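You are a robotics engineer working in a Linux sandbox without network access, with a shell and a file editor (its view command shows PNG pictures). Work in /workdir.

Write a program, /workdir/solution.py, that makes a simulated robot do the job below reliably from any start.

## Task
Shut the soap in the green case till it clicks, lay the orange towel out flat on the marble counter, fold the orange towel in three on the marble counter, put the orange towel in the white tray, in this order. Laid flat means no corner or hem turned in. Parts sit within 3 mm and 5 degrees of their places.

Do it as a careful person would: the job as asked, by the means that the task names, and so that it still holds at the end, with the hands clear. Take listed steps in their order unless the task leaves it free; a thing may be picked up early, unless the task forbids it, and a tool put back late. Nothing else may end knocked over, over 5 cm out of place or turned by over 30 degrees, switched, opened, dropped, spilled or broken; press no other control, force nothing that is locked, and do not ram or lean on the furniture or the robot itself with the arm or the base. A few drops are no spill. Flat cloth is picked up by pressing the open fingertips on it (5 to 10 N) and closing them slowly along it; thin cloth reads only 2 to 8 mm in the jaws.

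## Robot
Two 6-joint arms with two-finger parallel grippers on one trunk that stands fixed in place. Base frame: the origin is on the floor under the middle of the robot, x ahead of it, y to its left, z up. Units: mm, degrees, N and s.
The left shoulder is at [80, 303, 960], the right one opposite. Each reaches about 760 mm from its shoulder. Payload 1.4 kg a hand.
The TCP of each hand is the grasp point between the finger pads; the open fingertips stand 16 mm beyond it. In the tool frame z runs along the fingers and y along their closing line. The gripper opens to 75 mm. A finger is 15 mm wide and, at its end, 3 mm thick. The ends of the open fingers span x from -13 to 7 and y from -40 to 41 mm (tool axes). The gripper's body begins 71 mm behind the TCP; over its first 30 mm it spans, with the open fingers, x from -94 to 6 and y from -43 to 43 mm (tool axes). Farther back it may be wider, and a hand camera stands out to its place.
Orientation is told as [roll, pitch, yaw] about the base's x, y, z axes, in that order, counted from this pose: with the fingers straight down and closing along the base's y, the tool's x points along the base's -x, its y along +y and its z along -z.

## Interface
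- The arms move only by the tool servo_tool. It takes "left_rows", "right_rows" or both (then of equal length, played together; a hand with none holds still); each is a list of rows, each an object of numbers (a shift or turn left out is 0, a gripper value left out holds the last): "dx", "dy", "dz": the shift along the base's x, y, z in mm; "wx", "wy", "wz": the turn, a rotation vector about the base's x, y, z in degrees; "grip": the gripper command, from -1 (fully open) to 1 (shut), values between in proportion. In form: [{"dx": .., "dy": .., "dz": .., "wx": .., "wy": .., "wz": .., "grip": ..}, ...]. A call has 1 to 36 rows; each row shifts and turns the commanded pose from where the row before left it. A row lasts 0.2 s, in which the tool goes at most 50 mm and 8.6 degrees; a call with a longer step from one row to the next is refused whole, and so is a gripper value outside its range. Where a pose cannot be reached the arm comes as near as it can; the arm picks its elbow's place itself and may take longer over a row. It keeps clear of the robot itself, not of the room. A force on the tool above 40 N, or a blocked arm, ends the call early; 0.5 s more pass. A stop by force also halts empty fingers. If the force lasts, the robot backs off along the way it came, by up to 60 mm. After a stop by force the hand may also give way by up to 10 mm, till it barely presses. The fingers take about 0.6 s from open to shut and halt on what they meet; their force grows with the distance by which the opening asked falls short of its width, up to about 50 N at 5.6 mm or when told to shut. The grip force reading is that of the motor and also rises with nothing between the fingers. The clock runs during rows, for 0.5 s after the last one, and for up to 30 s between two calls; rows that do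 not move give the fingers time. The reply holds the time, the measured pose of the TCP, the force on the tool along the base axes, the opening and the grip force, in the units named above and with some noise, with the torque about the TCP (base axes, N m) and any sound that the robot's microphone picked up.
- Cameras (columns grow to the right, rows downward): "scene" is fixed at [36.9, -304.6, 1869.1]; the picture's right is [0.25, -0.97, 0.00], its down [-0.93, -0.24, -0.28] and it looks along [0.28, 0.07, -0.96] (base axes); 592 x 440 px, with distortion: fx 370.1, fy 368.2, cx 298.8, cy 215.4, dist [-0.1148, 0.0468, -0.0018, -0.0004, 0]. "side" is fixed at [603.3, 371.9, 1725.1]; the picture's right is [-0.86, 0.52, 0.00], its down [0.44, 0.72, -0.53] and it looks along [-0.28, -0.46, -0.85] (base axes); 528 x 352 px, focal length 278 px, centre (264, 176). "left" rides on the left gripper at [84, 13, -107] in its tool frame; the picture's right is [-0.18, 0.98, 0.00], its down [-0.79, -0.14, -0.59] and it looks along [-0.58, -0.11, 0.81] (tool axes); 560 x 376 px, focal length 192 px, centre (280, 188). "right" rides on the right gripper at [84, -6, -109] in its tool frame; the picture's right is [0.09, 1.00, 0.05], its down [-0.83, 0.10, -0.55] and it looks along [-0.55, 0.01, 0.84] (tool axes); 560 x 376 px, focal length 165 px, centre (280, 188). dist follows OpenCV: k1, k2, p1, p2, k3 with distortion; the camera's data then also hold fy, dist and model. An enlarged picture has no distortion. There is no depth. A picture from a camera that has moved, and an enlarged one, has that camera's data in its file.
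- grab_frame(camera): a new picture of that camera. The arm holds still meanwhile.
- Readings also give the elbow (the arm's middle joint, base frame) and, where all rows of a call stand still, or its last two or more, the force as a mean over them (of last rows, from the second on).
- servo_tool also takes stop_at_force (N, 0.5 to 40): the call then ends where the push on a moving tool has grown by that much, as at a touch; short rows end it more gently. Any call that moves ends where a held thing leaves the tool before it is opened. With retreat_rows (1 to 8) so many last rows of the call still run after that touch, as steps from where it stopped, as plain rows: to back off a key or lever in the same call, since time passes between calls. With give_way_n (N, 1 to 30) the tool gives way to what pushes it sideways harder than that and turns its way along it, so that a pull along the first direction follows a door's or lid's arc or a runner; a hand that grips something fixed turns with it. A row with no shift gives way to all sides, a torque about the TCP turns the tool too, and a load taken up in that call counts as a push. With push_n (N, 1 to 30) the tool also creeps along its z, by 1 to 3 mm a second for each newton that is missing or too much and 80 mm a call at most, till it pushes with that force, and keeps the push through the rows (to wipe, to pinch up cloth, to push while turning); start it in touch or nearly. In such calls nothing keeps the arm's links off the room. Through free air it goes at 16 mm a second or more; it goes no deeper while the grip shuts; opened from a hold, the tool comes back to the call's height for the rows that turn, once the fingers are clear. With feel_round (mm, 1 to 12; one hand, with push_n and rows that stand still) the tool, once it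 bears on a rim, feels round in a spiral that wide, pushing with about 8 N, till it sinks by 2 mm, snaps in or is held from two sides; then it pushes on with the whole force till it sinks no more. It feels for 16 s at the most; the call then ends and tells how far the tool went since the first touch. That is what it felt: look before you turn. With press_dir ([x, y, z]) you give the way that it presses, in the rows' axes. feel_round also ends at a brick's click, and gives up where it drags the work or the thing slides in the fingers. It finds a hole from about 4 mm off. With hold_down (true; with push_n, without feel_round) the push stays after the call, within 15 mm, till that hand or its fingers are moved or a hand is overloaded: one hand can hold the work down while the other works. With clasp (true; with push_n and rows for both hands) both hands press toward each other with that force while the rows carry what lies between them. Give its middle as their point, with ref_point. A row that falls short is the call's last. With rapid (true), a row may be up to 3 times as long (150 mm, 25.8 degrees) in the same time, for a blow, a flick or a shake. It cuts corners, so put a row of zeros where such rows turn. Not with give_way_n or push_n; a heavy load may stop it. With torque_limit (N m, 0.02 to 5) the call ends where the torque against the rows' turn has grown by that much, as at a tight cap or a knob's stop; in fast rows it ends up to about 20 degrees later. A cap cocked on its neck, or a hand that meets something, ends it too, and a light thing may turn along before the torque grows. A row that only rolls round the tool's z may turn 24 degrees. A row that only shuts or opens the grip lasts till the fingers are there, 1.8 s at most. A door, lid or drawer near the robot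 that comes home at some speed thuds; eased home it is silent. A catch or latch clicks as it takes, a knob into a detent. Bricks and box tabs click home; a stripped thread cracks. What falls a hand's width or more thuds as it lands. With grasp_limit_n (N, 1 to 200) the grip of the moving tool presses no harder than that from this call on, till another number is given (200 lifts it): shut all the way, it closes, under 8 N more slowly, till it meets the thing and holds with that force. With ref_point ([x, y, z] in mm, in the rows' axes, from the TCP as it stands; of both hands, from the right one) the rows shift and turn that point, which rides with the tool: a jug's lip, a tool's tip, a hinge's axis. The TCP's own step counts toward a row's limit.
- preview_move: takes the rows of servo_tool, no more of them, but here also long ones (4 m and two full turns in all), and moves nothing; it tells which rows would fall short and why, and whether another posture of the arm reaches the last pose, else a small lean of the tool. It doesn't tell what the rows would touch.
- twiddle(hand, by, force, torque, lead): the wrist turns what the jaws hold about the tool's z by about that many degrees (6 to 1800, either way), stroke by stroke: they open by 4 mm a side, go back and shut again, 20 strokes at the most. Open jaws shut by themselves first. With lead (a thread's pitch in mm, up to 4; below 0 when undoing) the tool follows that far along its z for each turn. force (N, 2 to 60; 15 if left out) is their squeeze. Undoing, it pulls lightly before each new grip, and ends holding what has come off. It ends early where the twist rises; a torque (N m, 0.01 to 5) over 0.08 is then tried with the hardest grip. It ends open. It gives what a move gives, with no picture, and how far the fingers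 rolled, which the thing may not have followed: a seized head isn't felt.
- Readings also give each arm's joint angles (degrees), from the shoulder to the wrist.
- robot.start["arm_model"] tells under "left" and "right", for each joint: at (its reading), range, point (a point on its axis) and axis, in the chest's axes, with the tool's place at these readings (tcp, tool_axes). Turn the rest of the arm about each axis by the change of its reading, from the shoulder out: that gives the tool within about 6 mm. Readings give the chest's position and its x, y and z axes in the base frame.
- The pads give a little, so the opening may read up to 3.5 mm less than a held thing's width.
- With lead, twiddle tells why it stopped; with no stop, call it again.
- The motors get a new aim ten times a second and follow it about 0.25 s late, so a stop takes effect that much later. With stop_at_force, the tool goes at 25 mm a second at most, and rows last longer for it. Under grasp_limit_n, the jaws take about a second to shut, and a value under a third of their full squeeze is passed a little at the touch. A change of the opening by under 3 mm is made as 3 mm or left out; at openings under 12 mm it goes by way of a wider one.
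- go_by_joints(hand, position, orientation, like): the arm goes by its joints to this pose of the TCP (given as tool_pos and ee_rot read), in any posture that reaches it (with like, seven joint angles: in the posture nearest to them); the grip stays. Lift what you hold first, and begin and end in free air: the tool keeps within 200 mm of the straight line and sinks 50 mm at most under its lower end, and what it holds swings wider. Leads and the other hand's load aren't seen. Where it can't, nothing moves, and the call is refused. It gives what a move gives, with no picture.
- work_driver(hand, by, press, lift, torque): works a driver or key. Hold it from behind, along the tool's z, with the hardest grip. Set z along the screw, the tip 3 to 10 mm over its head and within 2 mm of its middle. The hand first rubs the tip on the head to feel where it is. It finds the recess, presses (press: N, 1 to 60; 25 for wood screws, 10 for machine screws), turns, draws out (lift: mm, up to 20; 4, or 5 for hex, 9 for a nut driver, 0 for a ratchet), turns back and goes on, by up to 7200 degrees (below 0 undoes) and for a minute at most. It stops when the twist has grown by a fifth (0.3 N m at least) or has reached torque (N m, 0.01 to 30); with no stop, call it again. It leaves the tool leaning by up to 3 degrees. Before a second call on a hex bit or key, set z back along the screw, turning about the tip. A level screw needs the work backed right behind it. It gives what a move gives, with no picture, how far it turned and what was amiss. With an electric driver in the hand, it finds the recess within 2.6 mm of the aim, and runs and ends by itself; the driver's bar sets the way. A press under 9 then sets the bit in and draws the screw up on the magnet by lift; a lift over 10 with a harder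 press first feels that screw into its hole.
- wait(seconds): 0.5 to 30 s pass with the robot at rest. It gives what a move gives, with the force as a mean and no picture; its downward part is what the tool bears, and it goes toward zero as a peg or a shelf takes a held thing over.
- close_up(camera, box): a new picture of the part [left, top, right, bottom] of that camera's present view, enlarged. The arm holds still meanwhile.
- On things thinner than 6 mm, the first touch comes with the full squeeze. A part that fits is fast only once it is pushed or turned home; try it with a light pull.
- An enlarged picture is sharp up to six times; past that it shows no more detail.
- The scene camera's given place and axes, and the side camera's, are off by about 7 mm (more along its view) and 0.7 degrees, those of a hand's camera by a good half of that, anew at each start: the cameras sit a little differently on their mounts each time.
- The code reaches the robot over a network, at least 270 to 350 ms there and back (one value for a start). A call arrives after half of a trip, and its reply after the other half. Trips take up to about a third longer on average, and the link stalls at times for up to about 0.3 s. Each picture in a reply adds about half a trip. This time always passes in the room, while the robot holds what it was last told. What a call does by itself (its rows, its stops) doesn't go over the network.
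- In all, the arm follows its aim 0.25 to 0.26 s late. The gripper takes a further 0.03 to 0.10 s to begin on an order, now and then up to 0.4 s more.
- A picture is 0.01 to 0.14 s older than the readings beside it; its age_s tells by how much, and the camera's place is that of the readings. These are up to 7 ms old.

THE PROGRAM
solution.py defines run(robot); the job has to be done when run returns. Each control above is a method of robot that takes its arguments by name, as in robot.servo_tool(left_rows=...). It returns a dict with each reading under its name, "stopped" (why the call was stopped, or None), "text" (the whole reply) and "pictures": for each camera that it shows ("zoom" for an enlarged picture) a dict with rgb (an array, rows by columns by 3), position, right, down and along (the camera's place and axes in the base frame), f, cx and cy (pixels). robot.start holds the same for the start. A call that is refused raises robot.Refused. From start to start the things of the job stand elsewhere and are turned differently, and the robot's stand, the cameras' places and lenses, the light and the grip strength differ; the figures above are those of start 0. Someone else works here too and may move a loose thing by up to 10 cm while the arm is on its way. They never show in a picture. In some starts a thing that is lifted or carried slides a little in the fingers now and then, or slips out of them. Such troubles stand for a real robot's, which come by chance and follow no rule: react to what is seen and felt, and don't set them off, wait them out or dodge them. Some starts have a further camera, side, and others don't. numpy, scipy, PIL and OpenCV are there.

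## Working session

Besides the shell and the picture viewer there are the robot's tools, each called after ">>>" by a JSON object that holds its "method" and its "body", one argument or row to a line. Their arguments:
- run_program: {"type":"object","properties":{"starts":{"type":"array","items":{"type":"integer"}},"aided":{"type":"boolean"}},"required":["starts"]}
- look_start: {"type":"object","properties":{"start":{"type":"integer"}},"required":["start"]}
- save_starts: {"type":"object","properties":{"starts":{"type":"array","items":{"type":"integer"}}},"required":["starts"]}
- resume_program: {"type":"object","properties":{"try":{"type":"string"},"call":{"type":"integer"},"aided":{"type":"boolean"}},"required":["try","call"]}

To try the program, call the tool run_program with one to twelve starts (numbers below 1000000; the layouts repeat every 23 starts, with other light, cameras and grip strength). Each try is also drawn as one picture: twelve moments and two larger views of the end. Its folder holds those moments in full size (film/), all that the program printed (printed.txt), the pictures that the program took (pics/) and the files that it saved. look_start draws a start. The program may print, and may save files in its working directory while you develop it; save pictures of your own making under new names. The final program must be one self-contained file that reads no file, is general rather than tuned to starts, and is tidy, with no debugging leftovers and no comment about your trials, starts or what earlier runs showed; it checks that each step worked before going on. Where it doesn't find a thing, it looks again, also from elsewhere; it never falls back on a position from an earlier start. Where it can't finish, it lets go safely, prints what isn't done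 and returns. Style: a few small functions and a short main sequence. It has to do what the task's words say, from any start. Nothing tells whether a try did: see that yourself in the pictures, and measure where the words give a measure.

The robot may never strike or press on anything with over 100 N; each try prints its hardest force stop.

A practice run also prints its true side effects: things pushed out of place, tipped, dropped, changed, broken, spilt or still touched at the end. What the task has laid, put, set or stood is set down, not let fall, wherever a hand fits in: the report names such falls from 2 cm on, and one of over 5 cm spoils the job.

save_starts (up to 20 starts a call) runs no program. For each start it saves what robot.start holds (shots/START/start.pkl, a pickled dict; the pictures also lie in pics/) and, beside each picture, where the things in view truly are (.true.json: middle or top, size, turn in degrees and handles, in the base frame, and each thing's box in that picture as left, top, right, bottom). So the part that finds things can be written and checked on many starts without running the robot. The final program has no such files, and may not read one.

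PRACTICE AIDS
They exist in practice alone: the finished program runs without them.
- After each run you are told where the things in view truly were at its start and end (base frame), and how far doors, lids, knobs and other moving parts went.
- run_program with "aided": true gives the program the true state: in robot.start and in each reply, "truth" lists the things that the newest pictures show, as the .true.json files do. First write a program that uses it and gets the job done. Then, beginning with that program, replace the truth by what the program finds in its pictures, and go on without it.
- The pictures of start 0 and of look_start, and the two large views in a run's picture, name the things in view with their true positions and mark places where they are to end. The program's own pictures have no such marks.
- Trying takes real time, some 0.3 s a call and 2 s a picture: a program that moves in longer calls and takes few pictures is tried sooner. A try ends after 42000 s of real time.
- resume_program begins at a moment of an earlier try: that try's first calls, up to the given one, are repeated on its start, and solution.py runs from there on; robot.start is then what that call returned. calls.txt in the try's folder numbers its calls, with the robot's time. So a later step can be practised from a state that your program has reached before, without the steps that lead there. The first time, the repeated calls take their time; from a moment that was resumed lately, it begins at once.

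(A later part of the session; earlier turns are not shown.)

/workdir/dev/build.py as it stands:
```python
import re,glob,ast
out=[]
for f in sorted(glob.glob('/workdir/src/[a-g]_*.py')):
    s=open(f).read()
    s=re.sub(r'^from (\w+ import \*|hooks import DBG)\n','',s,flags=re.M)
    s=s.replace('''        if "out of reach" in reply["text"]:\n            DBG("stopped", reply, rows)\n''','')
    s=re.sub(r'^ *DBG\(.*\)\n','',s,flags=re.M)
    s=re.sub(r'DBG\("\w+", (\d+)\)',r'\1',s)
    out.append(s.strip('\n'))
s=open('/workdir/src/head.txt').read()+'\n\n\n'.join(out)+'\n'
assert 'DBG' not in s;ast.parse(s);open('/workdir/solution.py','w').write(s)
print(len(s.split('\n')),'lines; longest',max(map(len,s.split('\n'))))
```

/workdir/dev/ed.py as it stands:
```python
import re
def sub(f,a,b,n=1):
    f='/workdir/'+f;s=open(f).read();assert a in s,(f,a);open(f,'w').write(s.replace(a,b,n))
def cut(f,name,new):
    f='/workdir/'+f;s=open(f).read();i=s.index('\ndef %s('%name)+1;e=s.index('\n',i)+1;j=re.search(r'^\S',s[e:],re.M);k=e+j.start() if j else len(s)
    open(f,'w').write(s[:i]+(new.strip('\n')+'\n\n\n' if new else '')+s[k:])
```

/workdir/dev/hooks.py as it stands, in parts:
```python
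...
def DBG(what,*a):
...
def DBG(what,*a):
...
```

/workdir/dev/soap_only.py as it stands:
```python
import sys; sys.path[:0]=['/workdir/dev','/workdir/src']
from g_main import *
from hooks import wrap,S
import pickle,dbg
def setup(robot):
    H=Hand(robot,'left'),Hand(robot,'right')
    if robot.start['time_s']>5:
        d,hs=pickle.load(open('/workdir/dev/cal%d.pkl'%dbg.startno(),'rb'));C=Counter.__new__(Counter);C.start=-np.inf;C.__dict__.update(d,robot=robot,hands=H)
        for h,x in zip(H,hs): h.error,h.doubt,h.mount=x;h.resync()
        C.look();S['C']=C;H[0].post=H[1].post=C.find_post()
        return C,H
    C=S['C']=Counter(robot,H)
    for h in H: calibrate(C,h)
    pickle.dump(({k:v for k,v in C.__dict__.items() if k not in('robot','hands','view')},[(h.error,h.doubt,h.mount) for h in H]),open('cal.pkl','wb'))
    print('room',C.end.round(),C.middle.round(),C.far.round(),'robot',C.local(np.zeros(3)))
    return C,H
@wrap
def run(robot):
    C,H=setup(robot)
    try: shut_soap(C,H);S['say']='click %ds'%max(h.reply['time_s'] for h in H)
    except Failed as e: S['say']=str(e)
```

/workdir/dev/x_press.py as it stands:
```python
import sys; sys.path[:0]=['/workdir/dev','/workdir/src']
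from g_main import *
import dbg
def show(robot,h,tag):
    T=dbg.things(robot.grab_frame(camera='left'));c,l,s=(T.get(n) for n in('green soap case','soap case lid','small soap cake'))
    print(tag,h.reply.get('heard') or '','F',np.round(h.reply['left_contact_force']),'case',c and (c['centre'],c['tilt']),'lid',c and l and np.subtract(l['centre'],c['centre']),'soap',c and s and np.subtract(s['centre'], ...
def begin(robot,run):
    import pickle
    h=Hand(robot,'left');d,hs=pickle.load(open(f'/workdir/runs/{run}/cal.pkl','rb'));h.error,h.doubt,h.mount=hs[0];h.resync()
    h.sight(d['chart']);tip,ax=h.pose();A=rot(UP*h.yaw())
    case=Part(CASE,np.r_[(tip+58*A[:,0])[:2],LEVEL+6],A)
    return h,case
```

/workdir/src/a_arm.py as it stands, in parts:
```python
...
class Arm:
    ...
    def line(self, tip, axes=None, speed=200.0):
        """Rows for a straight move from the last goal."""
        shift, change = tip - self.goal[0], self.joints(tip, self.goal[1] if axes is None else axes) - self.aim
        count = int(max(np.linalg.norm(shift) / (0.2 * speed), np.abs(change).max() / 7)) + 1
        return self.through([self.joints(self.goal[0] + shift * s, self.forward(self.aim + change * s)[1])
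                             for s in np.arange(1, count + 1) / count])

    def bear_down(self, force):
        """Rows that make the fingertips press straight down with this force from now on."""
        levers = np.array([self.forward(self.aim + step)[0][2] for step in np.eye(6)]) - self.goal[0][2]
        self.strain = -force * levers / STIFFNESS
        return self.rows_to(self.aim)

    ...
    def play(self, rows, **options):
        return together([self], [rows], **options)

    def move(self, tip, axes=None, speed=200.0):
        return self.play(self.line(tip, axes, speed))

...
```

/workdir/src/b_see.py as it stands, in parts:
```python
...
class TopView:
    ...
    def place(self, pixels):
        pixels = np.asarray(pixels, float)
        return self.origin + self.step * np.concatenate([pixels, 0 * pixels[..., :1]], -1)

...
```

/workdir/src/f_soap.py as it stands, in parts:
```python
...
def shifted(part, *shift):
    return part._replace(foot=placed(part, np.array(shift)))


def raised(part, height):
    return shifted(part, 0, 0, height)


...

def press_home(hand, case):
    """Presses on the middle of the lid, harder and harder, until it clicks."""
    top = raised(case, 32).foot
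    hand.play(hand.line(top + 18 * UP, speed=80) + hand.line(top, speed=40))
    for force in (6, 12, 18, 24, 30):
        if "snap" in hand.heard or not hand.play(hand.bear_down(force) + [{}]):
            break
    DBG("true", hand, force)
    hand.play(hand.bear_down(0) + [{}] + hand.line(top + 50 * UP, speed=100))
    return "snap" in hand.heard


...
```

>>> {"method": "resume_program", "body": {
  "try": "096_start158",
  "call": 121,
  "aided": true
}}

```text
start 158: the program ran to its end; ended at 192 s after 10 calls; force stops 0; side effects: none; picture: runs/099_start158/film.png
truly, at the start (base frame, mm): green soap case middle [362.0, 72.0, 786.0], turned 21.0 degrees; small soap cake middle [303.0, 35.0, 788.0], turned -153.0 degrees; soap case lid middle [483.0, 55.0, 787.0], turned 153.0 degrees; orange towel middle [337.0, -479.0, 788.0], its own corners [[319.0, -380.0, 774.0], [414.0, -496.0, 774.0], [489.0, -530.0, 774.0], [190.0, -522.0, 776.0]], 38% lying open; marble counter top [394.0, 114.0, 771.0], turned -94.0 degrees; white tray top [432.0, 292.0, 775.0], turned -4.0 degrees; white tray middle [432.0, 292.0, 783.0], turned -4.0 degrees; tablet counting tray middle [509.0, -253.0, 776.0], turned -93.0 degrees; medicine cup middle [500.0, -425.0, 791.0], turned -4.0 degrees; medicine cup middle [570.0, -431.0, 791.0], turned -4.0 degrees; blue face flannel middle [596.0, 489.0, 776.0], its own corners [[560.0, 403.0, 774.0], [560.0, 405.0, 780.0], [560.0, 572.0, 780.0], [556.0, 572.0, 774.0]], 56% lying open; wednesday lid middle [631.0, -275.0, 794.0], turned to -0.0 degrees (shut 0.0, open 115.0); thursday lid middle [629.0, -303.0, 794.0], turned to -0.0 degrees (shut 0.0, open 115.0); tuesday lid middle [633.0, -247.0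, 794.0], turned to -0.0 degrees (shut 0.0, open 115.0); friday lid middle [626.0, -331.0, 794.0], turned to -0.0 degrees (shut 0.0, open 115.0); monday lid middle [635.0, -219.0, 794.0], turned to -0.0 degrees (shut 0.0, open 115.0)
truly, at the end (base frame, mm): green soap case middle [376.0, 58.0, 786.0], turned 21.0 degrees; soap case lid middle [376.0, 58.0, 799.0], turned 21.0 degrees; orange towel middle [337.0, -479.0, 788.0], its own corners [[319.0, -380.0, 774.0], [414.0, -496.0, 774.0], [489.0, -530.0, 774.0], [190.0, -522.0, 776.0]], 38% lying open; marble counter top [394.0, 114.0, 771.0], turned -94.0 degrees; white tray top [432.0, 292.0, 775.0], turned -4.0 degrees; soap board middle [382.0, 73.0, 774.0], turned 6.0 degrees; crusher lever middle [595.0, 22.0, 915.0], turned to 80.0 degrees (shut 0.0, open 80.0); white tray middle [432.0, 292.0, 783.0], turned -4.0 degrees; tablet crusher middle [589.0, -51.0, 804.0], turned -4.0 degrees; right hearing aid middle [649.0, 102.0, 780.0], turned -100.0 degrees; hearing aid dish middle [653.0, 125.0, 778.0], turned -100.0 degrees; left hearing aid middle [657.0, 147.0, 780.0], turned -100.0 degrees; top hearing drawer middle [410.0, -102.0, 589.0], slid to 0.0 (shut 0.0, open 380.0); grey face flannel middle [325.0, -667.0, 776.0], its own corners [[425.0, -714.0, 774.0], [424.0, -713.0, 780.0], [227.0, -708.0, 780.0], [226.0, -711.0, 774.0]], 55% lying open; tablet counting tray middle [509.0, -253.0, 776.0], turned -93.0 degrees; comb middle [631.0, 297.0, 773.0], turned -100.0 degrees
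truly, parts that move: wednesday lid turns from 0 (shut) to 115 (open) degrees: -0 at the start, -0 to -0 on the way, -0 at the end; thursday lid turns from 0 (shut) to 115 (open) degrees: -0 at the start, -0 to -0 on the way, -0 at the end; tuesday lid turns from 0 (shut) to 115 (open) degrees: -0 at the start, -0 to -0 on the way, -0 at the end; friday lid turns from 0 (shut) to 115 (open) degrees: -0 at the start, -0 to -0 on the way, -0 at the end; monday lid turns from 0 (shut) to 115 (open) degrees: -0 at the start, -0 to -0 on the way, -0 at the end; crusher lever turns from 0 (shut) to 80 (open) degrees: 80 at the start, 80 to 80 on the way, 80 at the end; top tablet drawer slides from 0 (shut) to 380 (open) mm: 0 at the start, 0 to 0 on the way, 0 at the end; top hearing drawer slides from 0 (shut) to 380 (open) mm: 0 at the start, 0 to 0 on the way, 0 at the end
ns on  F [-0.  0.  2.] case ([366.0, 61.0, 786.0], 0) lid [ 0.  0. 14.] soap None
20 snap F [-1. -0. 20.] case ([369.0, 61.0, 786.0], 0) lid [ 0.  0. 13.] soap None
held snap F [-1. -0. 20.] case ([375.0, 58.0, 786.0], 0) lid [ 0.  0. 13.] soap None
off  F [-1.  2. -4.] case ([376.0, 58.0, 786.0], 0) lid [ 0.  0. 13.] soap None
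```

```bash
cd /workdir && cat > solution.py <<'E'
import sys; sys.path[:0]=['/workdir/dev','/workdir/src']
from x_press import *
def run(robot):
    h,case=begin(robot,'096_start158');show(robot,h,'start')
    top=raised(shifted(case,5,0,0),32).foot
    h.play(h.line(top+18*UP,speed=80));show(robot,h,'over')
    h.play(h.line(top,speed=40));show(robot,h,'on')
    for f in (18,26,32):
        if 'snap' in h.heard: break
        h.play(h.bear_down(f)+[{}]+h.bear_down(0));show(robot,h,f)
    h.play(h.line(top+50*UP,speed=100));show(robot,h,'off')
E
```

```text
(no output)
```

>>> {"method": "resume_program", "body": {
  "try": "096_start158",
  "call": 121,
  "aided": true
}}

```text
start 158: the program ran to its end; ended at 189 s after 10 calls; force stops 0; side effects: none; picture: runs/100_start158/film.png
truly, at the start (base frame, mm): green soap case middle [362.0, 72.0, 786.0], turned 21.0 degrees; small soap cake middle [303.0, 35.0, 788.0], turned -153.0 degrees; soap case lid middle [483.0, 55.0, 787.0], turned 153.0 degrees; orange towel middle [337.0, -479.0, 788.0], its own corners [[319.0, -380.0, 774.0], [414.0, -496.0, 774.0], [489.0, -530.0, 774.0], [190.0, -522.0, 776.0]], 38% lying open; marble counter top [394.0, 114.0, 771.0], turned -94.0 degrees; white tray top [432.0, 292.0, 775.0], turned -4.0 degrees; white tray middle [432.0, 292.0, 783.0], turned -4.0 degrees; tablet counting tray middle [509.0, -253.0, 776.0], turned -93.0 degrees; medicine cup middle [500.0, -425.0, 791.0], turned -4.0 degrees; medicine cup middle [570.0, -431.0, 791.0], turned -4.0 degrees; blue face flannel middle [596.0, 489.0, 776.0], its own corners [[560.0, 403.0, 774.0], [560.0, 405.0, 780.0], [560.0, 572.0, 780.0], [556.0, 572.0, 774.0]], 56% lying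 open; wednesday lid middle [631.0, -275.0, 794.0], turned to -0.0 degrees (shut 0.0, open 115.0); thursday lid middle [629.0, -303.0, 794.0], turned to -0.0 degrees (shut 0.0, open 115.0); tuesday lid middle [633.0, -247.0, 794.0], turned to -0.0 degrees (shut 0.0, open 115.0); friday lid middle [626.0, -331.0, 794.0], turned to -0.0 degrees (shut 0.0, open 115.0); monday lid middle [635.0, -219.0, 794.0], turned to -0.0 degrees (shut 0.0, open 115.0)
truly, at the end (base frame, mm): green soap case middle [367.0, 61.0, 786.0], turned 21.0 degrees; soap case lid middle [367.0, 61.0, 799.0], turned 21.0 degrees; orange towel middle [337.0, -479.0, 788.0], its own corners [[319.0, -380.0, 774.0], [414.0, -496.0, 774.0], [489.0, -530.0, 774.0], [190.0, -522.0, 776.0]], 38% lying open; marble counter top [394.0, 114.0, 771.0], turned -94.0 degrees; white tray top [432.0, 292.0, 775.0], turned -4.0 degrees; soap board middle [382.0, 72.0, 774.0], turned 6.0 degrees; crusher lever middle [595.0, 22.0, 915.0], turned to 80.0 degrees (shut 0.0, open 80.0); white tray middle [432.0, 292.0, 783.0], turned -4.0 degrees; tablet crusher middle [589.0, -51.0, 804.0], turned -4.0 degrees; right hearing aid middle [649.0, 102.0, 780.0], turned -100.0 degrees; hearing aid dish middle [653.0, 125.0, 778.0], turned -100.0 degrees; left hearing aid middle [657.0, 147.0, 780.0], turned -100.0 degrees; top hearing drawer middle [410.0, -102.0, 589.0], slid to 0.0 (shut 0.0, open 380.0); grey face flannel middle [325.0, -667.0, 776.0], its own corners [[425.0, -714.0, 774.0], [424.0, -713.0, 780.0], [227.0, -708.0, 780.0], [226.0, -711.0, 774.0]], 55% lying open; tablet counting tray middle [509.0, -253.0, 776.0], turned -93.0 degrees; comb middle [631.0, 297.0, 773.0], turned -100.0 degrees
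truly, parts that move: wednesday lid turns from 0 (shut) to 115 (open) degrees: -0 at the start, -0 to -0 on the way, -0 at the end; thursday lid turns from 0 (shut) to 115 (open) degrees: -0 at the start, -0 to -0 on the way, -0 at the end; tuesday lid turns from 0 (shut) to 115 (open) degrees: -0 at the start, -0 to -0 on the way, -0 at the end; friday lid turns from 0 (shut) to 115 (open) degrees: -0 at the start, -0 to -0 on the way, -0 at the end; monday lid turns from 0 (shut) to 115 (open) degrees: -0 at the start, -0 to -0 on the way, -0 at the end; crusher lever turns from 0 (shut) to 80 (open) degrees: 80 at the start, 80 to 80 on the way, 80 at the end; top tablet drawer slides from 0 (shut) to 380 (open) mm: 0 at the start, 0 to 0 on the way, 0 at the end; top hearing drawer slides from 0 (shut) to 380 (open) mm: 0 at the start, 0 to 0 on the way, 0 at the end
ns start  F [ 4. -2.  0.] case ([366.0, 61.0, 786.0], 0) lid [ 0.  0. 14.] soap None
over  F [-8.  8.  0.] case ([366.0, 61.0, 786.0], 0) lid [ 0.  0. 14.] soap None
on  F [ 1. -0.  2.] case ([366.0, 61.0, 786.0], 0) lid [ 0.  0. 14.] soap None
18 snap F [-3.  2.  2.] case ([367.0, 61.0, 786.0], 0) lid [ 0.  0. 13.] soap None
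off  F [-0.  1. -4.] case ([367.0, 61.0, 786.0], 0) lid [ 0.  0. 13.] soap None
```

```bash
cd /workdir && cp -r src src_bak8 && cd dev && python - <<'E'
from ed import *
import os; os.chdir('/workdir')
cut('src/f_soap.py','press_home','''def press_home(hand, case):
    """Presses on the middle of the lid until it clicks: briefly at first, lest the soap creep off its place."""
    top = raised(case, 32).foot
    hand.play(hand.line(top + 18 * UP, speed=80) + hand.line(top, speed=40))
    for force, pause in ((18, 1), (24, 2), (30, 5)):
        if "snap" in hand.heard or not hand.play(hand.bear_down(force) + [{}] * pause + hand.bear_down(0)):
            break
    DBG("true", hand, force)
    hand.move(top + 50 * UP, speed=100)
    return "snap" in hand.heard
''')
E
cd /workdir && diff src_bak8/f_soap.py src/f_soap.py; cp dev/soap_only.py solution.py
```

```text
288c288
<     """Presses on the middle of the lid, harder and harder, until it clicks."""
---
>     """Presses on the middle of the lid until it clicks: briefly at first, lest the soap creep off its place."""
291,292c291,292
<     for force in (6, 12, 18, 24, 30):
<         if "snap" in hand.heard or not hand.play(hand.bear_down(force) + [{}]):
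---
>     for force, pause in ((18, 1), (24, 2), (30, 5)):
>         if "snap" in hand.heard or not hand.play(hand.bear_down(force) + [{}] * pause + hand.bear_down(0)):
295c295
<     hand.play(hand.bear_down(0) + [{}] + hand.line(top + 50 * UP, speed=100))
---
>     hand.move(top + 50 * UP, speed=100)
```

>>> {"method": "run_program", "body": {
  "starts": [158,159,161,162,163,164],
  "aided": true
}}

```text
start 158: the program ran to its end; ended at 271 s after 189 calls; force stops 0; side effects: none; picture: runs/101_start158/film.png
truly, at the start (base frame, mm): green soap case middle [362.0, 72.0, 786.0], turned 21.0 degrees; small soap cake middle [303.0, 35.0, 788.0], turned -153.0 degrees; soap case lid middle [483.0, 55.0, 787.0], turned 153.0 degrees; orange towel middle [337.0, -479.0, 788.0], its own corners [[319.0, -380.0, 774.0], [414.0, -496.0, 774.0], [489.0, -530.0, 774.0], [190.0, -522.0, 776.0]], 38% lying open; marble counter top [394.0, 114.0, 771.0], turned -94.0 degrees; white tray top [432.0, 292.0, 775.0], turned -4.0 degrees; white tray middle [432.0, 292.0, 783.0], turned -4.0 degrees; tablet counting tray middle [509.0, -253.0, 776.0], turned -93.0 degrees; medicine cup middle [500.0, -425.0, 791.0], turned -4.0 degrees; medicine cup middle [570.0, -431.0, 791.0], turned -4.0 degrees; blue face flannel middle [596.0, 489.0, 776.0], its own corners [[560.0, 403.0, 774.0], [560.0, 405.0, 780.0], [560.0, 572.0, 780.0], [556.0, 572.0, 774.0]], 56% lying open; wednesday lid middle [631.0, -275.0, 794.0], turned to -0.0 degrees (shut 0.0, open 115.0); thursday lid middle [629.0, -303.0, 794.0], turned to -0.0 degrees (shut 0.0, open 115.0); tuesday lid middle [633.0, -247.0, 794.0], turned to -0.0 degrees (shut 0.0, open 115.0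); friday lid middle [626.0, -331.0, 794.0], turned to -0.0 degrees (shut 0.0, open 115.0); monday lid middle [635.0, -219.0, 794.0], turned to -0.0 degrees (shut 0.0, open 115.0)
truly, at the end (base frame, mm): green soap case middle [362.0, 63.0, 786.0], turned 21.0 degrees; small soap cake middle [362.0, 62.0, 792.0], turned -160.0 degrees; soap case lid middle [362.0, 63.0, 799.0], turned 21.0 degrees; orange towel middle [337.0, -479.0, 788.0], its own corners [[319.0, -380.0, 774.0], [414.0, -496.0, 774.0], [489.0, -530.0, 774.0], [190.0, -522.0, 776.0]], 38% lying open; marble counter top [394.0, 114.0, 771.0], turned -94.0 degrees; white tray top [432.0, 292.0, 775.0], turned -4.0 degrees; soap board middle [382.0, 72.0, 774.0], turned 6.0 degrees; crusher lever middle [595.0, 22.0, 915.0], turned to 80.0 degrees (shut 0.0, open 80.0); white tray middle [432.0, 292.0, 783.0], turned -4.0 degrees; tablet crusher middle [589.0, -51.0, 804.0], turned -4.0 degrees; right hearing aid middle [649.0, 102.0, 780.0], turned -100.0 degrees; hearing aid dish middle [653.0, 125.0, 778.0], turned -100.0 degrees; left hearing aid middle [657.0, 147.0, 780.0], turned -100.0 degrees; top hearing drawer middle [410.0, -102.0, 589.0], slid to 0.0 (shut 0.0, open 380.0); grey face flannel middle [325.0, -667.0, 776.0], its own corners [[425.0, -714.0, 774.0], [424.0, -713.0, 780.0], [227.0, -708.0, 780.0], [226.0, -711.0, 774.0]], 55% lying open; tablet counting tray middle [509.0, -253.0, 776.0], turned -93.0 degrees
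truly, parts that move: wednesday lid turns from 0 (shut) to 115 (open) degrees: -0 at the start, -0 to -0 on the way, -0 at the end; thursday lid turns from 0 (shut) to 115 (open) degrees: -0 at the start, -0 to -0 on the way, -0 at the end; tuesday lid turns from 0 (shut) to 115 (open) degrees: -0 at the start, -0 to -0 on the way, -0 at the end; friday lid turns from 0 (shut) to 115 (open) degrees: -0 at the start, -0 to -0 on the way, -0 at the end; monday lid turns from 0 (shut) to 115 (open) degrees: -0 at the start, -0 to -0 on the way, -0 at the end; top hearing drawer slides from 0 (shut) to 380 (open) mm: 0 at the start, 0 to 0 on the way, 0 at the end; crusher lever turns from 0 (shut) to 80 (open) degrees: 80 at the start, 80 to 80 on the way, 80 at the end; sunday lid turns from 0 (shut) to 115 (open) degrees: -0 at the start, -0 to -0 on the way, -0 at the end
None click 271s

start 159: the program ran to its end; ended at 195 s after 119 calls; force stops 0; side effects: none; picture: runs/101_start159/film.png
truly, at the start (base frame, mm): green soap case middle [461.0, 213.0, 787.0], turned -177.0 degrees; small soap cake middle [380.0, 235.0, 789.0], turned 158.0 degrees; soap case lid middle [560.0, 235.0, 788.0], turned -99.0 degrees; orange towel middle [475.0, -295.0, 792.0], its own corners [[432.0, -208.0, 775.0], [554.0, -292.0, 775.0], [614.0, -283.0, 804.0], [376.0, -368.0, 777.0]], 33% lying open; marble counter top [472.0, 261.0, 772.0], turned -89.0 degrees; white tray top [493.0, 442.0, 776.0], turned -1.0 degrees; white tray middle [493.0, 442.0, 785.0], turned -1.0 degrees; soap board middle [472.0, 231.0, 775.0], turned -14.0 degrees; tablet counting tray middle [632.0, -116.0, 777.0], turned -93.0 degrees
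truly, at the end (base frame, mm): green soap case middle [461.0, 207.0, 787.0], turned -177.0 degrees; small soap cake middle [462.0, 208.0, 794.0], turned 5.0 degrees; soap case lid middle [461.0, 207.0, 800.0], turned -177.0 degrees; orange towel middle [475.0, -295.0, 792.0], its own corners [[432.0, -208.0, 775.0], [554.0, -292.0, 775.0], [614.0, -283.0, 804.0], [376.0, -368.0, 777.0]], 33% lying open; marble counter top [472.0, 261.0, 772.0], turned -89.0 degrees; white tray top [493.0, 442.0, 776.0], turned -1.0 degrees; soap board middle [472.0, 231.0, 775.0], turned -14.0 degrees; white tray middle [493.0, 442.0, 785.0], turned -1.0 degrees; crusher lever middle [734.0, 184.0, 916.0], turned to 80.0 degrees (shut 0.0, open 80.0); tablet crusher middle [710.0, 115.0, 805.0], turned -20.0 degrees; right hearing aid middle [748.0, 284.0, 781.0], turned -89.0 degrees; hearing aid dish middle [748.0, 308.0, 779.0], turned -89.0 degrees; left hearing aid middle [747.0, 330.0, 781.0], turned -89.0 degrees; comb middle [674.0, 466.0, 775.0], turned -91.0 degrees; sunday lid middle [744.0, -19.0, 796.0], turned to -0.0 degrees (shut 0.0, open 115.0); tablet counting tray middle [632.0, -116.0, 777.0], turned -93.0 degrees
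truly, parts that move: top hearing drawer slides from 0 (shut) to 380 (open) mm: 0 at the start, 0 to 0 on the way, 0 at the end; crusher lever turns from 0 (shut) to 80 (open) degrees: 80 at the start, 80 to 80 on the way, 80 at the end; sunday lid turns from 0 (shut) to 115 (open) degrees: -0 at the start, -0 to -0 on the way, -0 at the end; monday lid turns from 0 (shut) to 115 (open) degrees: -0 at the start, -0 to -0 on the way, -0 at the end; tuesday lid turns from 0 (shut) to 115 (open) degrees: -0 at the start, -0 to -0 on the way, -0 at the end; wednesday lid turns from 0 (shut) to 115 (open) degrees: -0 at the start, -0 to -0 on the way, -0 at the end; thursday lid turns from 0 (shut) to 115 (open) degrees: -0 at the start, -0 to -0 on the way, -0 at the end; top tablet drawer slides from 0 (shut) to 380 (open) mm: 0 at the start, 0 to 0 on the way, 0 at the end
None click 195s

start 161: the program ran to its end; ended at 190 s after 121 calls; force stops 0; side effects: none; picture: runs/101_start161/film.png
truly, at the start (base frame, mm): green soap case middle [474.0, -38.0, 780.0], turned 76.0 degrees; small soap cake middle [371.0, -25.0, 782.0], turned 22.0 degrees; soap case lid middle [587.0, -108.0, 779.0], turned 137.0 degrees; orange towel middle [462.0, -630.0, 784.0], its own corners [[427.0, -539.0, 768.0], [540.0, -635.0, 768.0], [623.0, -632.0, 773.0], [351.0, -697.0, 770.0]], 33% lying open; marble counter top [494.0, -35.0, 765.0], turned -94.0 degrees; white tray top [528.0, 137.0, 769.0], turned -4.0 degrees; white tray middle [528.0, 137.0, 778.0], turned -4.0 degrees; soap board middle [484.0, -44.0, 768.0], turned -3.0 degrees; tablet counting tray middle [612.0, -416.0, 770.0], turned -94.0 degrees; tuesday lid middle [403.0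, 289.0, 562.0], turned to -0.0 degrees (shut 0.0, open 115.0); monday lid middle [404.0, 317.0, 562.0], turned to -0.0 degrees (shut 0.0, open 115.0); wednesday lid middle [402.0, 261.0, 562.0], turned to -0.0 degrees (shut 0.0, open 115.0); sunday lid middle [405.0, 345.0, 562.0], turned to -0.0 degrees (shut 0.0, open 115.0); thursday lid middle [401.0, 233.0, 562.0], turned to -0.0 degrees (shut 0.0, open 115.0)
truly, at the end (base frame, mm): green soap case middle [483.0, -39.0, 780.0], turned 76.0 degrees; small soap cake middle [482.0, -38.0, 787.0], turned 76.0 degrees; soap case lid middle [483.0, -39.0, 793.0], turned 76.0 degrees; orange towel middle [462.0, -630.0, 784.0], its own corners [[427.0, -539.0, 768.0], [540.0, -635.0, 768.0], [623.0, -632.0, 773.0], [351.0, -697.0, 770.0]], 33% lying open; marble counter top [494.0, -35.0, 765.0], turned -94.0 degrees; white tray top [528.0, 137.0, 769.0], turned -4.0 degrees; soap board middle [484.0, -44.0, 768.0], turned -3.0 degrees; white tray middle [528.0, 137.0, 778.0], turned -4.0 degrees; crusher lever middle [719.0, -130.0, 909.0], turned to 80.0 degrees (shut 0.0, open 80.0); tablet crusher middle [700.0, -200.0, 798.0], turned -16.0 degrees; comb middle [716.0, 148.0, 768.0], turned -96.0 degrees; right hearing aid middle [805.0, -48.0, 774.0], turned -126.0 degrees; hearing aid dish middle [819.0, -28.0, 772.0], turned -126.0 degrees; top hearing drawer middle [509.0, -252.0, 583.0], slid to 0.0 (shut 0.0, open 380.0); top tablet drawer middle [475.0, 182.0, 583.0], slid to 67.8 (shut 0.0, open 380.0); left hearing aid middle [832.0, -10.0, 774.0], turned -126.0 degrees
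truly, parts that move: tuesday lid turns from 0 (shut) to 115 (open) degrees: -0 at the start, -0 to -0 on the way, -0 at the end; monday lid turns from 0 (shut) to 115 (open) degrees: -0 at the start, -0 to -0 on the way, -0 at the end; wednesday lid turns from 0 (shut) to 115 (open) degrees: -0 at the start, -0 to -0 on the way, -0 at the end; sunday lid turns from 0 (shut) to 115 (open) degrees: -0 at the start, -0 to -0 on the way, -0 at the end; thursday lid turns from 0 (shut) to 115 (open) degrees: -0 at the start, -0 to -0 on the way, -0 at the end; top hearing drawer slides from 0 (shut) to 380 (open) mm: 0 at the start, 0 to 0 on the way, 0 at the end; crusher lever turns from 0 (shut) to 80 (open) degrees: 80 at the start, 80 to 80 on the way, 80 at the end; top tablet drawer slides from 0 (shut) to 380 (open) mm: 67.8 at the start, 67.8 to 67.8 on the way, 67.8 at the end
None click 189s

start 162: the program ran to its end; ended at 184 s after 121 calls; force stops 0; side effects: none; picture: runs/101_start162/film.png
truly, at the start (base frame, mm): green soap case middle [386.0, 204.0, 773.0], turned 7.0 degrees; small soap cake middle [295.0, 169.0, 775.0], turned 83.0 degrees; soap case lid middle [507.0, 172.0, 773.0], turned -123.0 degrees; orange towel middle [482.0, -347.0, 777.0], its own corners [[430.0, -270.0, 761.0], [562.0, -333.0, 761.0], [646.0, -319.0, 765.0], [396.0, -436.0, 764.0]], 33% lying open; marble counter top [393.0, 246.0, 758.0], turned -84.0 degrees; white tray top [405.0, 410.0, 762.0], turned 5.0 degrees; white tray middle [405.0, 410.0, 771.0], turned 5.0 degrees; tablet counting tray middle [570.0, -100.0, 763.0], turned -122.0 degrees; medicine cup middle [596.0, -266.0, 778.0], turned 6.0 degrees; soap board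 middle [395.0, 216.0, 761.0], turned 1.0 degrees; comb middle [577.0, 467.0, 761.0], turned -86.0 degrees; medicine cup middle [665.0, -258.0, 778.0], turned 6.0 degrees; blue face flannel middle [524.0, 651.0, 764.0], its own corners [[503.0, 560.0, 761.0], [504.0, 561.0, 767.0], [472.0, 726.0, 767.0], [469.0, 725.0, 761.0]], 56% lying open; wednesday lid middle [697.0, -94.0, 781.0], turned to -0.0 degrees (shut 0.0, open 115.0); thursday lid middle [700.0, -122.0, 781.0], turned to -0.0 degrees (shut 0.0, open 115.0); tuesday lid middle [694.0, -66.0, 781.0], turned to -0.0 degrees (shut 0.0, open 115.0)
truly, at the end (base frame, mm): green soap case middle [388.0, 191.0, 773.0], turned 6.0 degrees; small soap cake middle [388.0, 189.0, 780.0], turned 7.0 degrees; soap case lid middle [388.0, 191.0, 786.0], turned -174.0 degrees; orange towel middle [482.0, -347.0, 777.0], its own corners [[430.0, -270.0, 761.0], [562.0, -333.0, 761.0], [646.0, -319.0, 765.0], [396.0, -436.0, 764.0]], 33% lying open; marble counter top [393.0, 246.0, 758.0], turned -84.0 degrees; white tray top [405.0, 410.0, 762.0], turned 5.0 degrees; soap board middle [395.0, 217.0, 761.0], turned 1.0 degrees; crusher lever middle [609.0, 236.0, 902.0], turned to 80.0 degrees (shut 0.0, open 80.0); white tray middle [405.0, 410.0, 771.0], turned 5.0 degrees; tablet crusher middle [624.0, 164.0, 791.0], turned 12.0 degrees; tablet middle [577.0, -51.0, 765.0], turned -32.0 degrees; left hearing aid middle [684.0, 315.0, 767.0], turned -48.0 degrees; hearing aid dish middle [699.0, 299.0, 765.0], turned -48.0 degrees; comb middle [577.0, 467.0, 761.0], turned -86.0 degrees; right hearing aid middle [715.0, 281.0, 767.0], turned -48.0 degrees; tablet counting tray middle [570.0, -100.0, 763.0],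 turned -122.0 degrees
truly, parts that move: wednesday lid turns from 0 (shut) to 115 (open) degrees: -0 at the start, -0 to -0 on the way, -0 at the end; thursday lid turns from 0 (shut) to 115 (open) degrees: -0 at the start, -0 to -0 on the way, -0 at the end; tuesday lid turns from 0 (shut) to 115 (open) degrees: -0 at the start, -0 to -0 on the way, -0 at the end; top hearing drawer slides from 0 (shut) to 380 (open) mm: 0 at the start, 0 to 0 on the way, 0 at the end; crusher lever turns from 0 (shut) to 80 (open) degrees: 80 at the start, 80 to 80 on the way, 80 at the end; sunday lid turns from 0 (shut) to 115 (open) degrees: -0 at the start, -0 to -0 on the way, -0 at the end; monday lid turns from 0 (shut) to 115 (open) degrees: -0 at the start, -0 to -0 on the way, -0 at the end; friday lid turns from 0 (shut) to 115 (open) degrees: -0 at the start, -0 to -0 on the way, -0 at the end
None click 184s

start 163: the program ran to its end; ended at 517 s after 344 calls; force stops 0; side effects: none; picture: runs/101_start163/film.png
truly, at the start (base frame, mm): green soap case middle [522.0, -17.0, 776.0], turned -20.0 degrees; small soap cake middle [443.0, -10.0, 778.0], turned -12.0 degrees; soap case lid middle [612.0, -31.0, 777.0], turned -7.0 degrees; orange towel middle [566.0, -548.0, 780.0], its own corners [[525.0, -457.0, 764.0], [645.0, -544.0, 764.0], [727.0, -556.0, 768.0], [445.0, -633.0, 764.0]], 36% lying open; marble counter top [531.0, 20.0, 761.0], turned -87.0 degrees; white tray top [532.0, 207.0, 765.0], turned 3.0 degrees; white tray middle [532.0, 207.0, 774.0], turned 3.0 degrees; blue face flannel middle [681.0, 418.0, 767.0], its own corners [[656.0, 328.0, 764.0], [657.0, 329.0, 770.0], [634.0, 495.0, 770.0], [631.0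, 495.0, 764.0]], 56% lying open; soap board middle [541.0, -28.0, 764.0], turned -11.0 degrees
truly, at the end (base frame, mm): green soap case middle [459.0, -28.0, 776.0], turned -57.0 degrees; small soap cake middle [459.0, -27.0, 783.0], turned -55.0 degrees; soap case lid middle [459.0, -28.0, 789.0], turned -57.0 degrees; orange towel middle [566.0, -548.0, 780.0], its own corners [[525.0, -457.0, 764.0], [645.0, -544.0, 764.0], [727.0, -556.0, 768.0], [445.0, -633.0, 764.0]], 36% lying open; marble counter top [531.0, 20.0, 761.0], turned -87.0 degrees; white tray top [532.0, 207.0, 765.0], turned 3.0 degrees; soap board middle [539.0, -27.0, 764.0], turned -12.0 degrees; white tray middle [532.0, 207.0, 774.0], turned 3.0 degrees; crusher lever middle [781.0, -58.0, 905.0], turned to 80.0 degrees (shut 0.0, open 80.0); tablet crusher middle [758.0, -127.0, 794.0], turned -19.0 degrees; right hearing aid middle [773.0, 48.0, 770.0], turned -124.0 degrees; top hearing drawer middle [575.0, -193.0, 579.0], slid to 0.0 (shut 0.0, open 380.0); hearing aid dish middle [786.0, 68.0, 768.0], turned -124.0 degrees; left hearing aid middle [798.0, 87.0, 770.0], turned -124.0 degrees; comb middle [738.0, 235.0, 764.0], turned -89.0 degrees; top tablet drawer middle [550.0, 236.0, 579.0], slid to 0.0 (shut 0.0, open 380.0)
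truly, parts that move: top hearing drawer slides from 0 (shut) to 380 (open) mm: 0 at the start, 0 to 0 on the way, 0 at the end; crusher lever turns from 0 (shut) to 80 (open) degrees: 80 at the start, 80 to 80 on the way, 80 at the end; sunday lid turns from 0 (shut) to 115 (open) degrees: -0 at the start, -0 to -0 on the way, -0 at the end; monday lid turns from 0 (shut) to 115 (open) degrees: -0 at the start, -0 to -0 on the way, -0 at the end; tuesday lid turns from 0 (shut) to 115 (open) degrees: -0 at the start, -0 to -0 on the way, -0 at the end; wednesday lid turns from 0 (shut) to 115 (open) degrees: -0 at the start, -0 to -0 on the way, -0 at the end; top tablet drawer slides from 0 (shut) to 380 (open) mm: 0 at the start, 0 to 0 on the way, 0 at the end
None click 517s

start 164: the program ran to its end; ended at 383 s after 259 calls; force stops 0; side effects: none; picture: runs/101_start164/film.png
truly, at the start (base frame, mm): green soap case middle [482.0, 149.0, 780.0], turned -36.0 degrees; small soap cake middle [415.0, 186.0, 782.0], turned 5.0 degrees; soap case lid middle [609.0, 206.0, 781.0], turned -63.0 degrees; orange towel middle [540.0, -407.0, 783.0], its own corners [[490.0, -324.0, 768.0], [620.0, -399.0, 768.0], [701.0, -387.0, 771.0], [452.0, -491.0, 770.0]], 32% lying open; marble counter top [481.0, 199.0, 765.0], turned -87.0 degrees; white tray top [493.0, 382.0, 769.0], turned 1.0 degrees; white tray middle [493.0, 382.0, 777.0], turned 1.0 degrees; tablet counting tray middle [648.0, -162.0, 770.0], turned -87.0 degrees; soap board middle [490.0, 183.0, 768.0], turned -1.0 degrees; medicine cup middle [656.0, -322.0, 785.0], turned 3.0 degrees
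truly, at the end (base frame, mm): green soap case middle [486.0, 156.0, 780.0], turned -35.0 degrees; small soap cake middle [487.0, 155.0, 786.0], turned 147.0 degrees; soap case lid middle [486.0, 156.0, 793.0], turned -35.0 degrees; orange towel middle [540.0, -407.0, 783.0], its own corners [[490.0, -324.0, 768.0], [620.0, -399.0, 768.0], [701.0, -387.0, 771.0], [452.0, -491.0, 770.0]], 32% lying open; marble counter top [481.0, 199.0, 765.0], turned -87.0 degrees; white tray top [493.0, 382.0, 769.0], turned 1.0 degrees; soap board middle [490.0, 182.0, 768.0], turned -1.0 degrees; crusher lever middle [683.0, 121.0, 909.0], turned to 80.0 degrees (shut 0.0, open 80.0); tablet crusher middle [674.0, 49.0, 798.0], turned -7.0 degrees; white tray middle [493.0, 382.0, 777.0], turned 1.0 degrees; right hearing aid middle [788.0, 201.0, 774.0], turned -115.0 degrees; top hearing drawer middle [524.0, -14.0, 583.0], slid to 0.0 (shut 0.0, open 380.0); hearing aid dish middle [798.0, 222.0, 772.0], turned -115.0 degrees; comb middle [677.0, 410.0, 767.0], turned -89.0 degrees; left hearing aid middle [808.0, 242.0, 774.0], turned -115.0 degrees; sunday lid middle [761.0, -72.0, 788.0], turned to -0.0 degrees (shut 0.0, open 115.0)
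truly, parts that move: top hearing drawer slides from 0 (shut) to 380 (open) mm: 0 at the start, 0 to 0 on the way, 0 at the end; crusher lever turns from 0 (shut) to 80 (open) degrees: 80 at the start, 80 to 80 on the way, 80 at the end; sunday lid turns from 0 (shut) to 115 (open) degrees: -0 at the start, -0 to -0 on the way, -0 at the end; monday lid turns from 0 (shut) to 115 (open) degrees: -0 at the start, -0 to -0 on the way, -0 at the end; tuesday lid turns from 0 (shut) to 115 (open) degrees: -0 at the start, -0 to -0 on the way, -0 at the end; wednesday lid turns from 0 (shut) to 115 (open) degrees: -0 at the start, -0 to -0 on the way, -0 at the end; thursday lid turns from 0 (shut) to 115 (open) degrees: -0 at the start, -0 to -0 on the way, -0 at the end; friday lid turns from 0 (shut) to 115 (open) degrees: -0 at the start, -0 to -0 on the way, -0 at the end
None click 382s
```

```bash
cd /workdir && for s in 158 159 161 162 163 164; do echo -n "$s: "; grep -o "free  *cake \[[^]]*\] [-0-9.]* [0-9]*\|seen .*\|^ *[0-9][0-9] \({[^}]*}\)\? " runs/101_start$s/log.txt | tr -s ' ' | tr '\n' ';' | cut -c1-520; echo; done; python dev/build.py; cp solution.py build_102.py
```

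```text
158: free cake [ 2.8 -1.1 6. ] 0.0 0;seen [ 2.7 -0.4 -0.2];free cake [ 0.9 -0.4 6. ] -1.0 0;seen [ 0.9 0.3 -1. ]; 24 {'heard': 'snap'} ;

159: free cake [0.1 1. 7. ] 2.0 0;seen [-0.3 1.2 1.1]; 24 {'heard': 'snap'} ;

161: free cake [-0. -0. 7.] 0.0 0;seen [-0.3 0.6 -0.6]; 24 {'heard': 'snap'} ;

162: free cake [ 2. -0.2 7. ] 0.0 0;seen [ 2.3 -0.4 0.4]; 24 {'heard': 'snap'} ;

163: free cake [-1. 2.8 7. ] 1.0 0;seen [-0.2 2.9 0.8];free cake [-3.5 4.1 7. ] 0.0 0;seen [-3.4 3.7 0.1];free cake [0.6 1.3 7. ] 1.0 0;seen [1.1 0.7 1.1];free cake [0.5 0.8 7. ] 2.0 0;seen [0.6 1.1 1.5];seen [1. 0.8 1.4]; 24 {'heard': 'snap'} ;

164: free cake [-0.4 2.2 6. ] 0.0 0;free cake [ 0.6 -0.8 6. ] 0.0 0;seen [ 0.8 -1.1 0.7]; 24 {'heard': 'snap'} ;

1753 lines; longest 120
```

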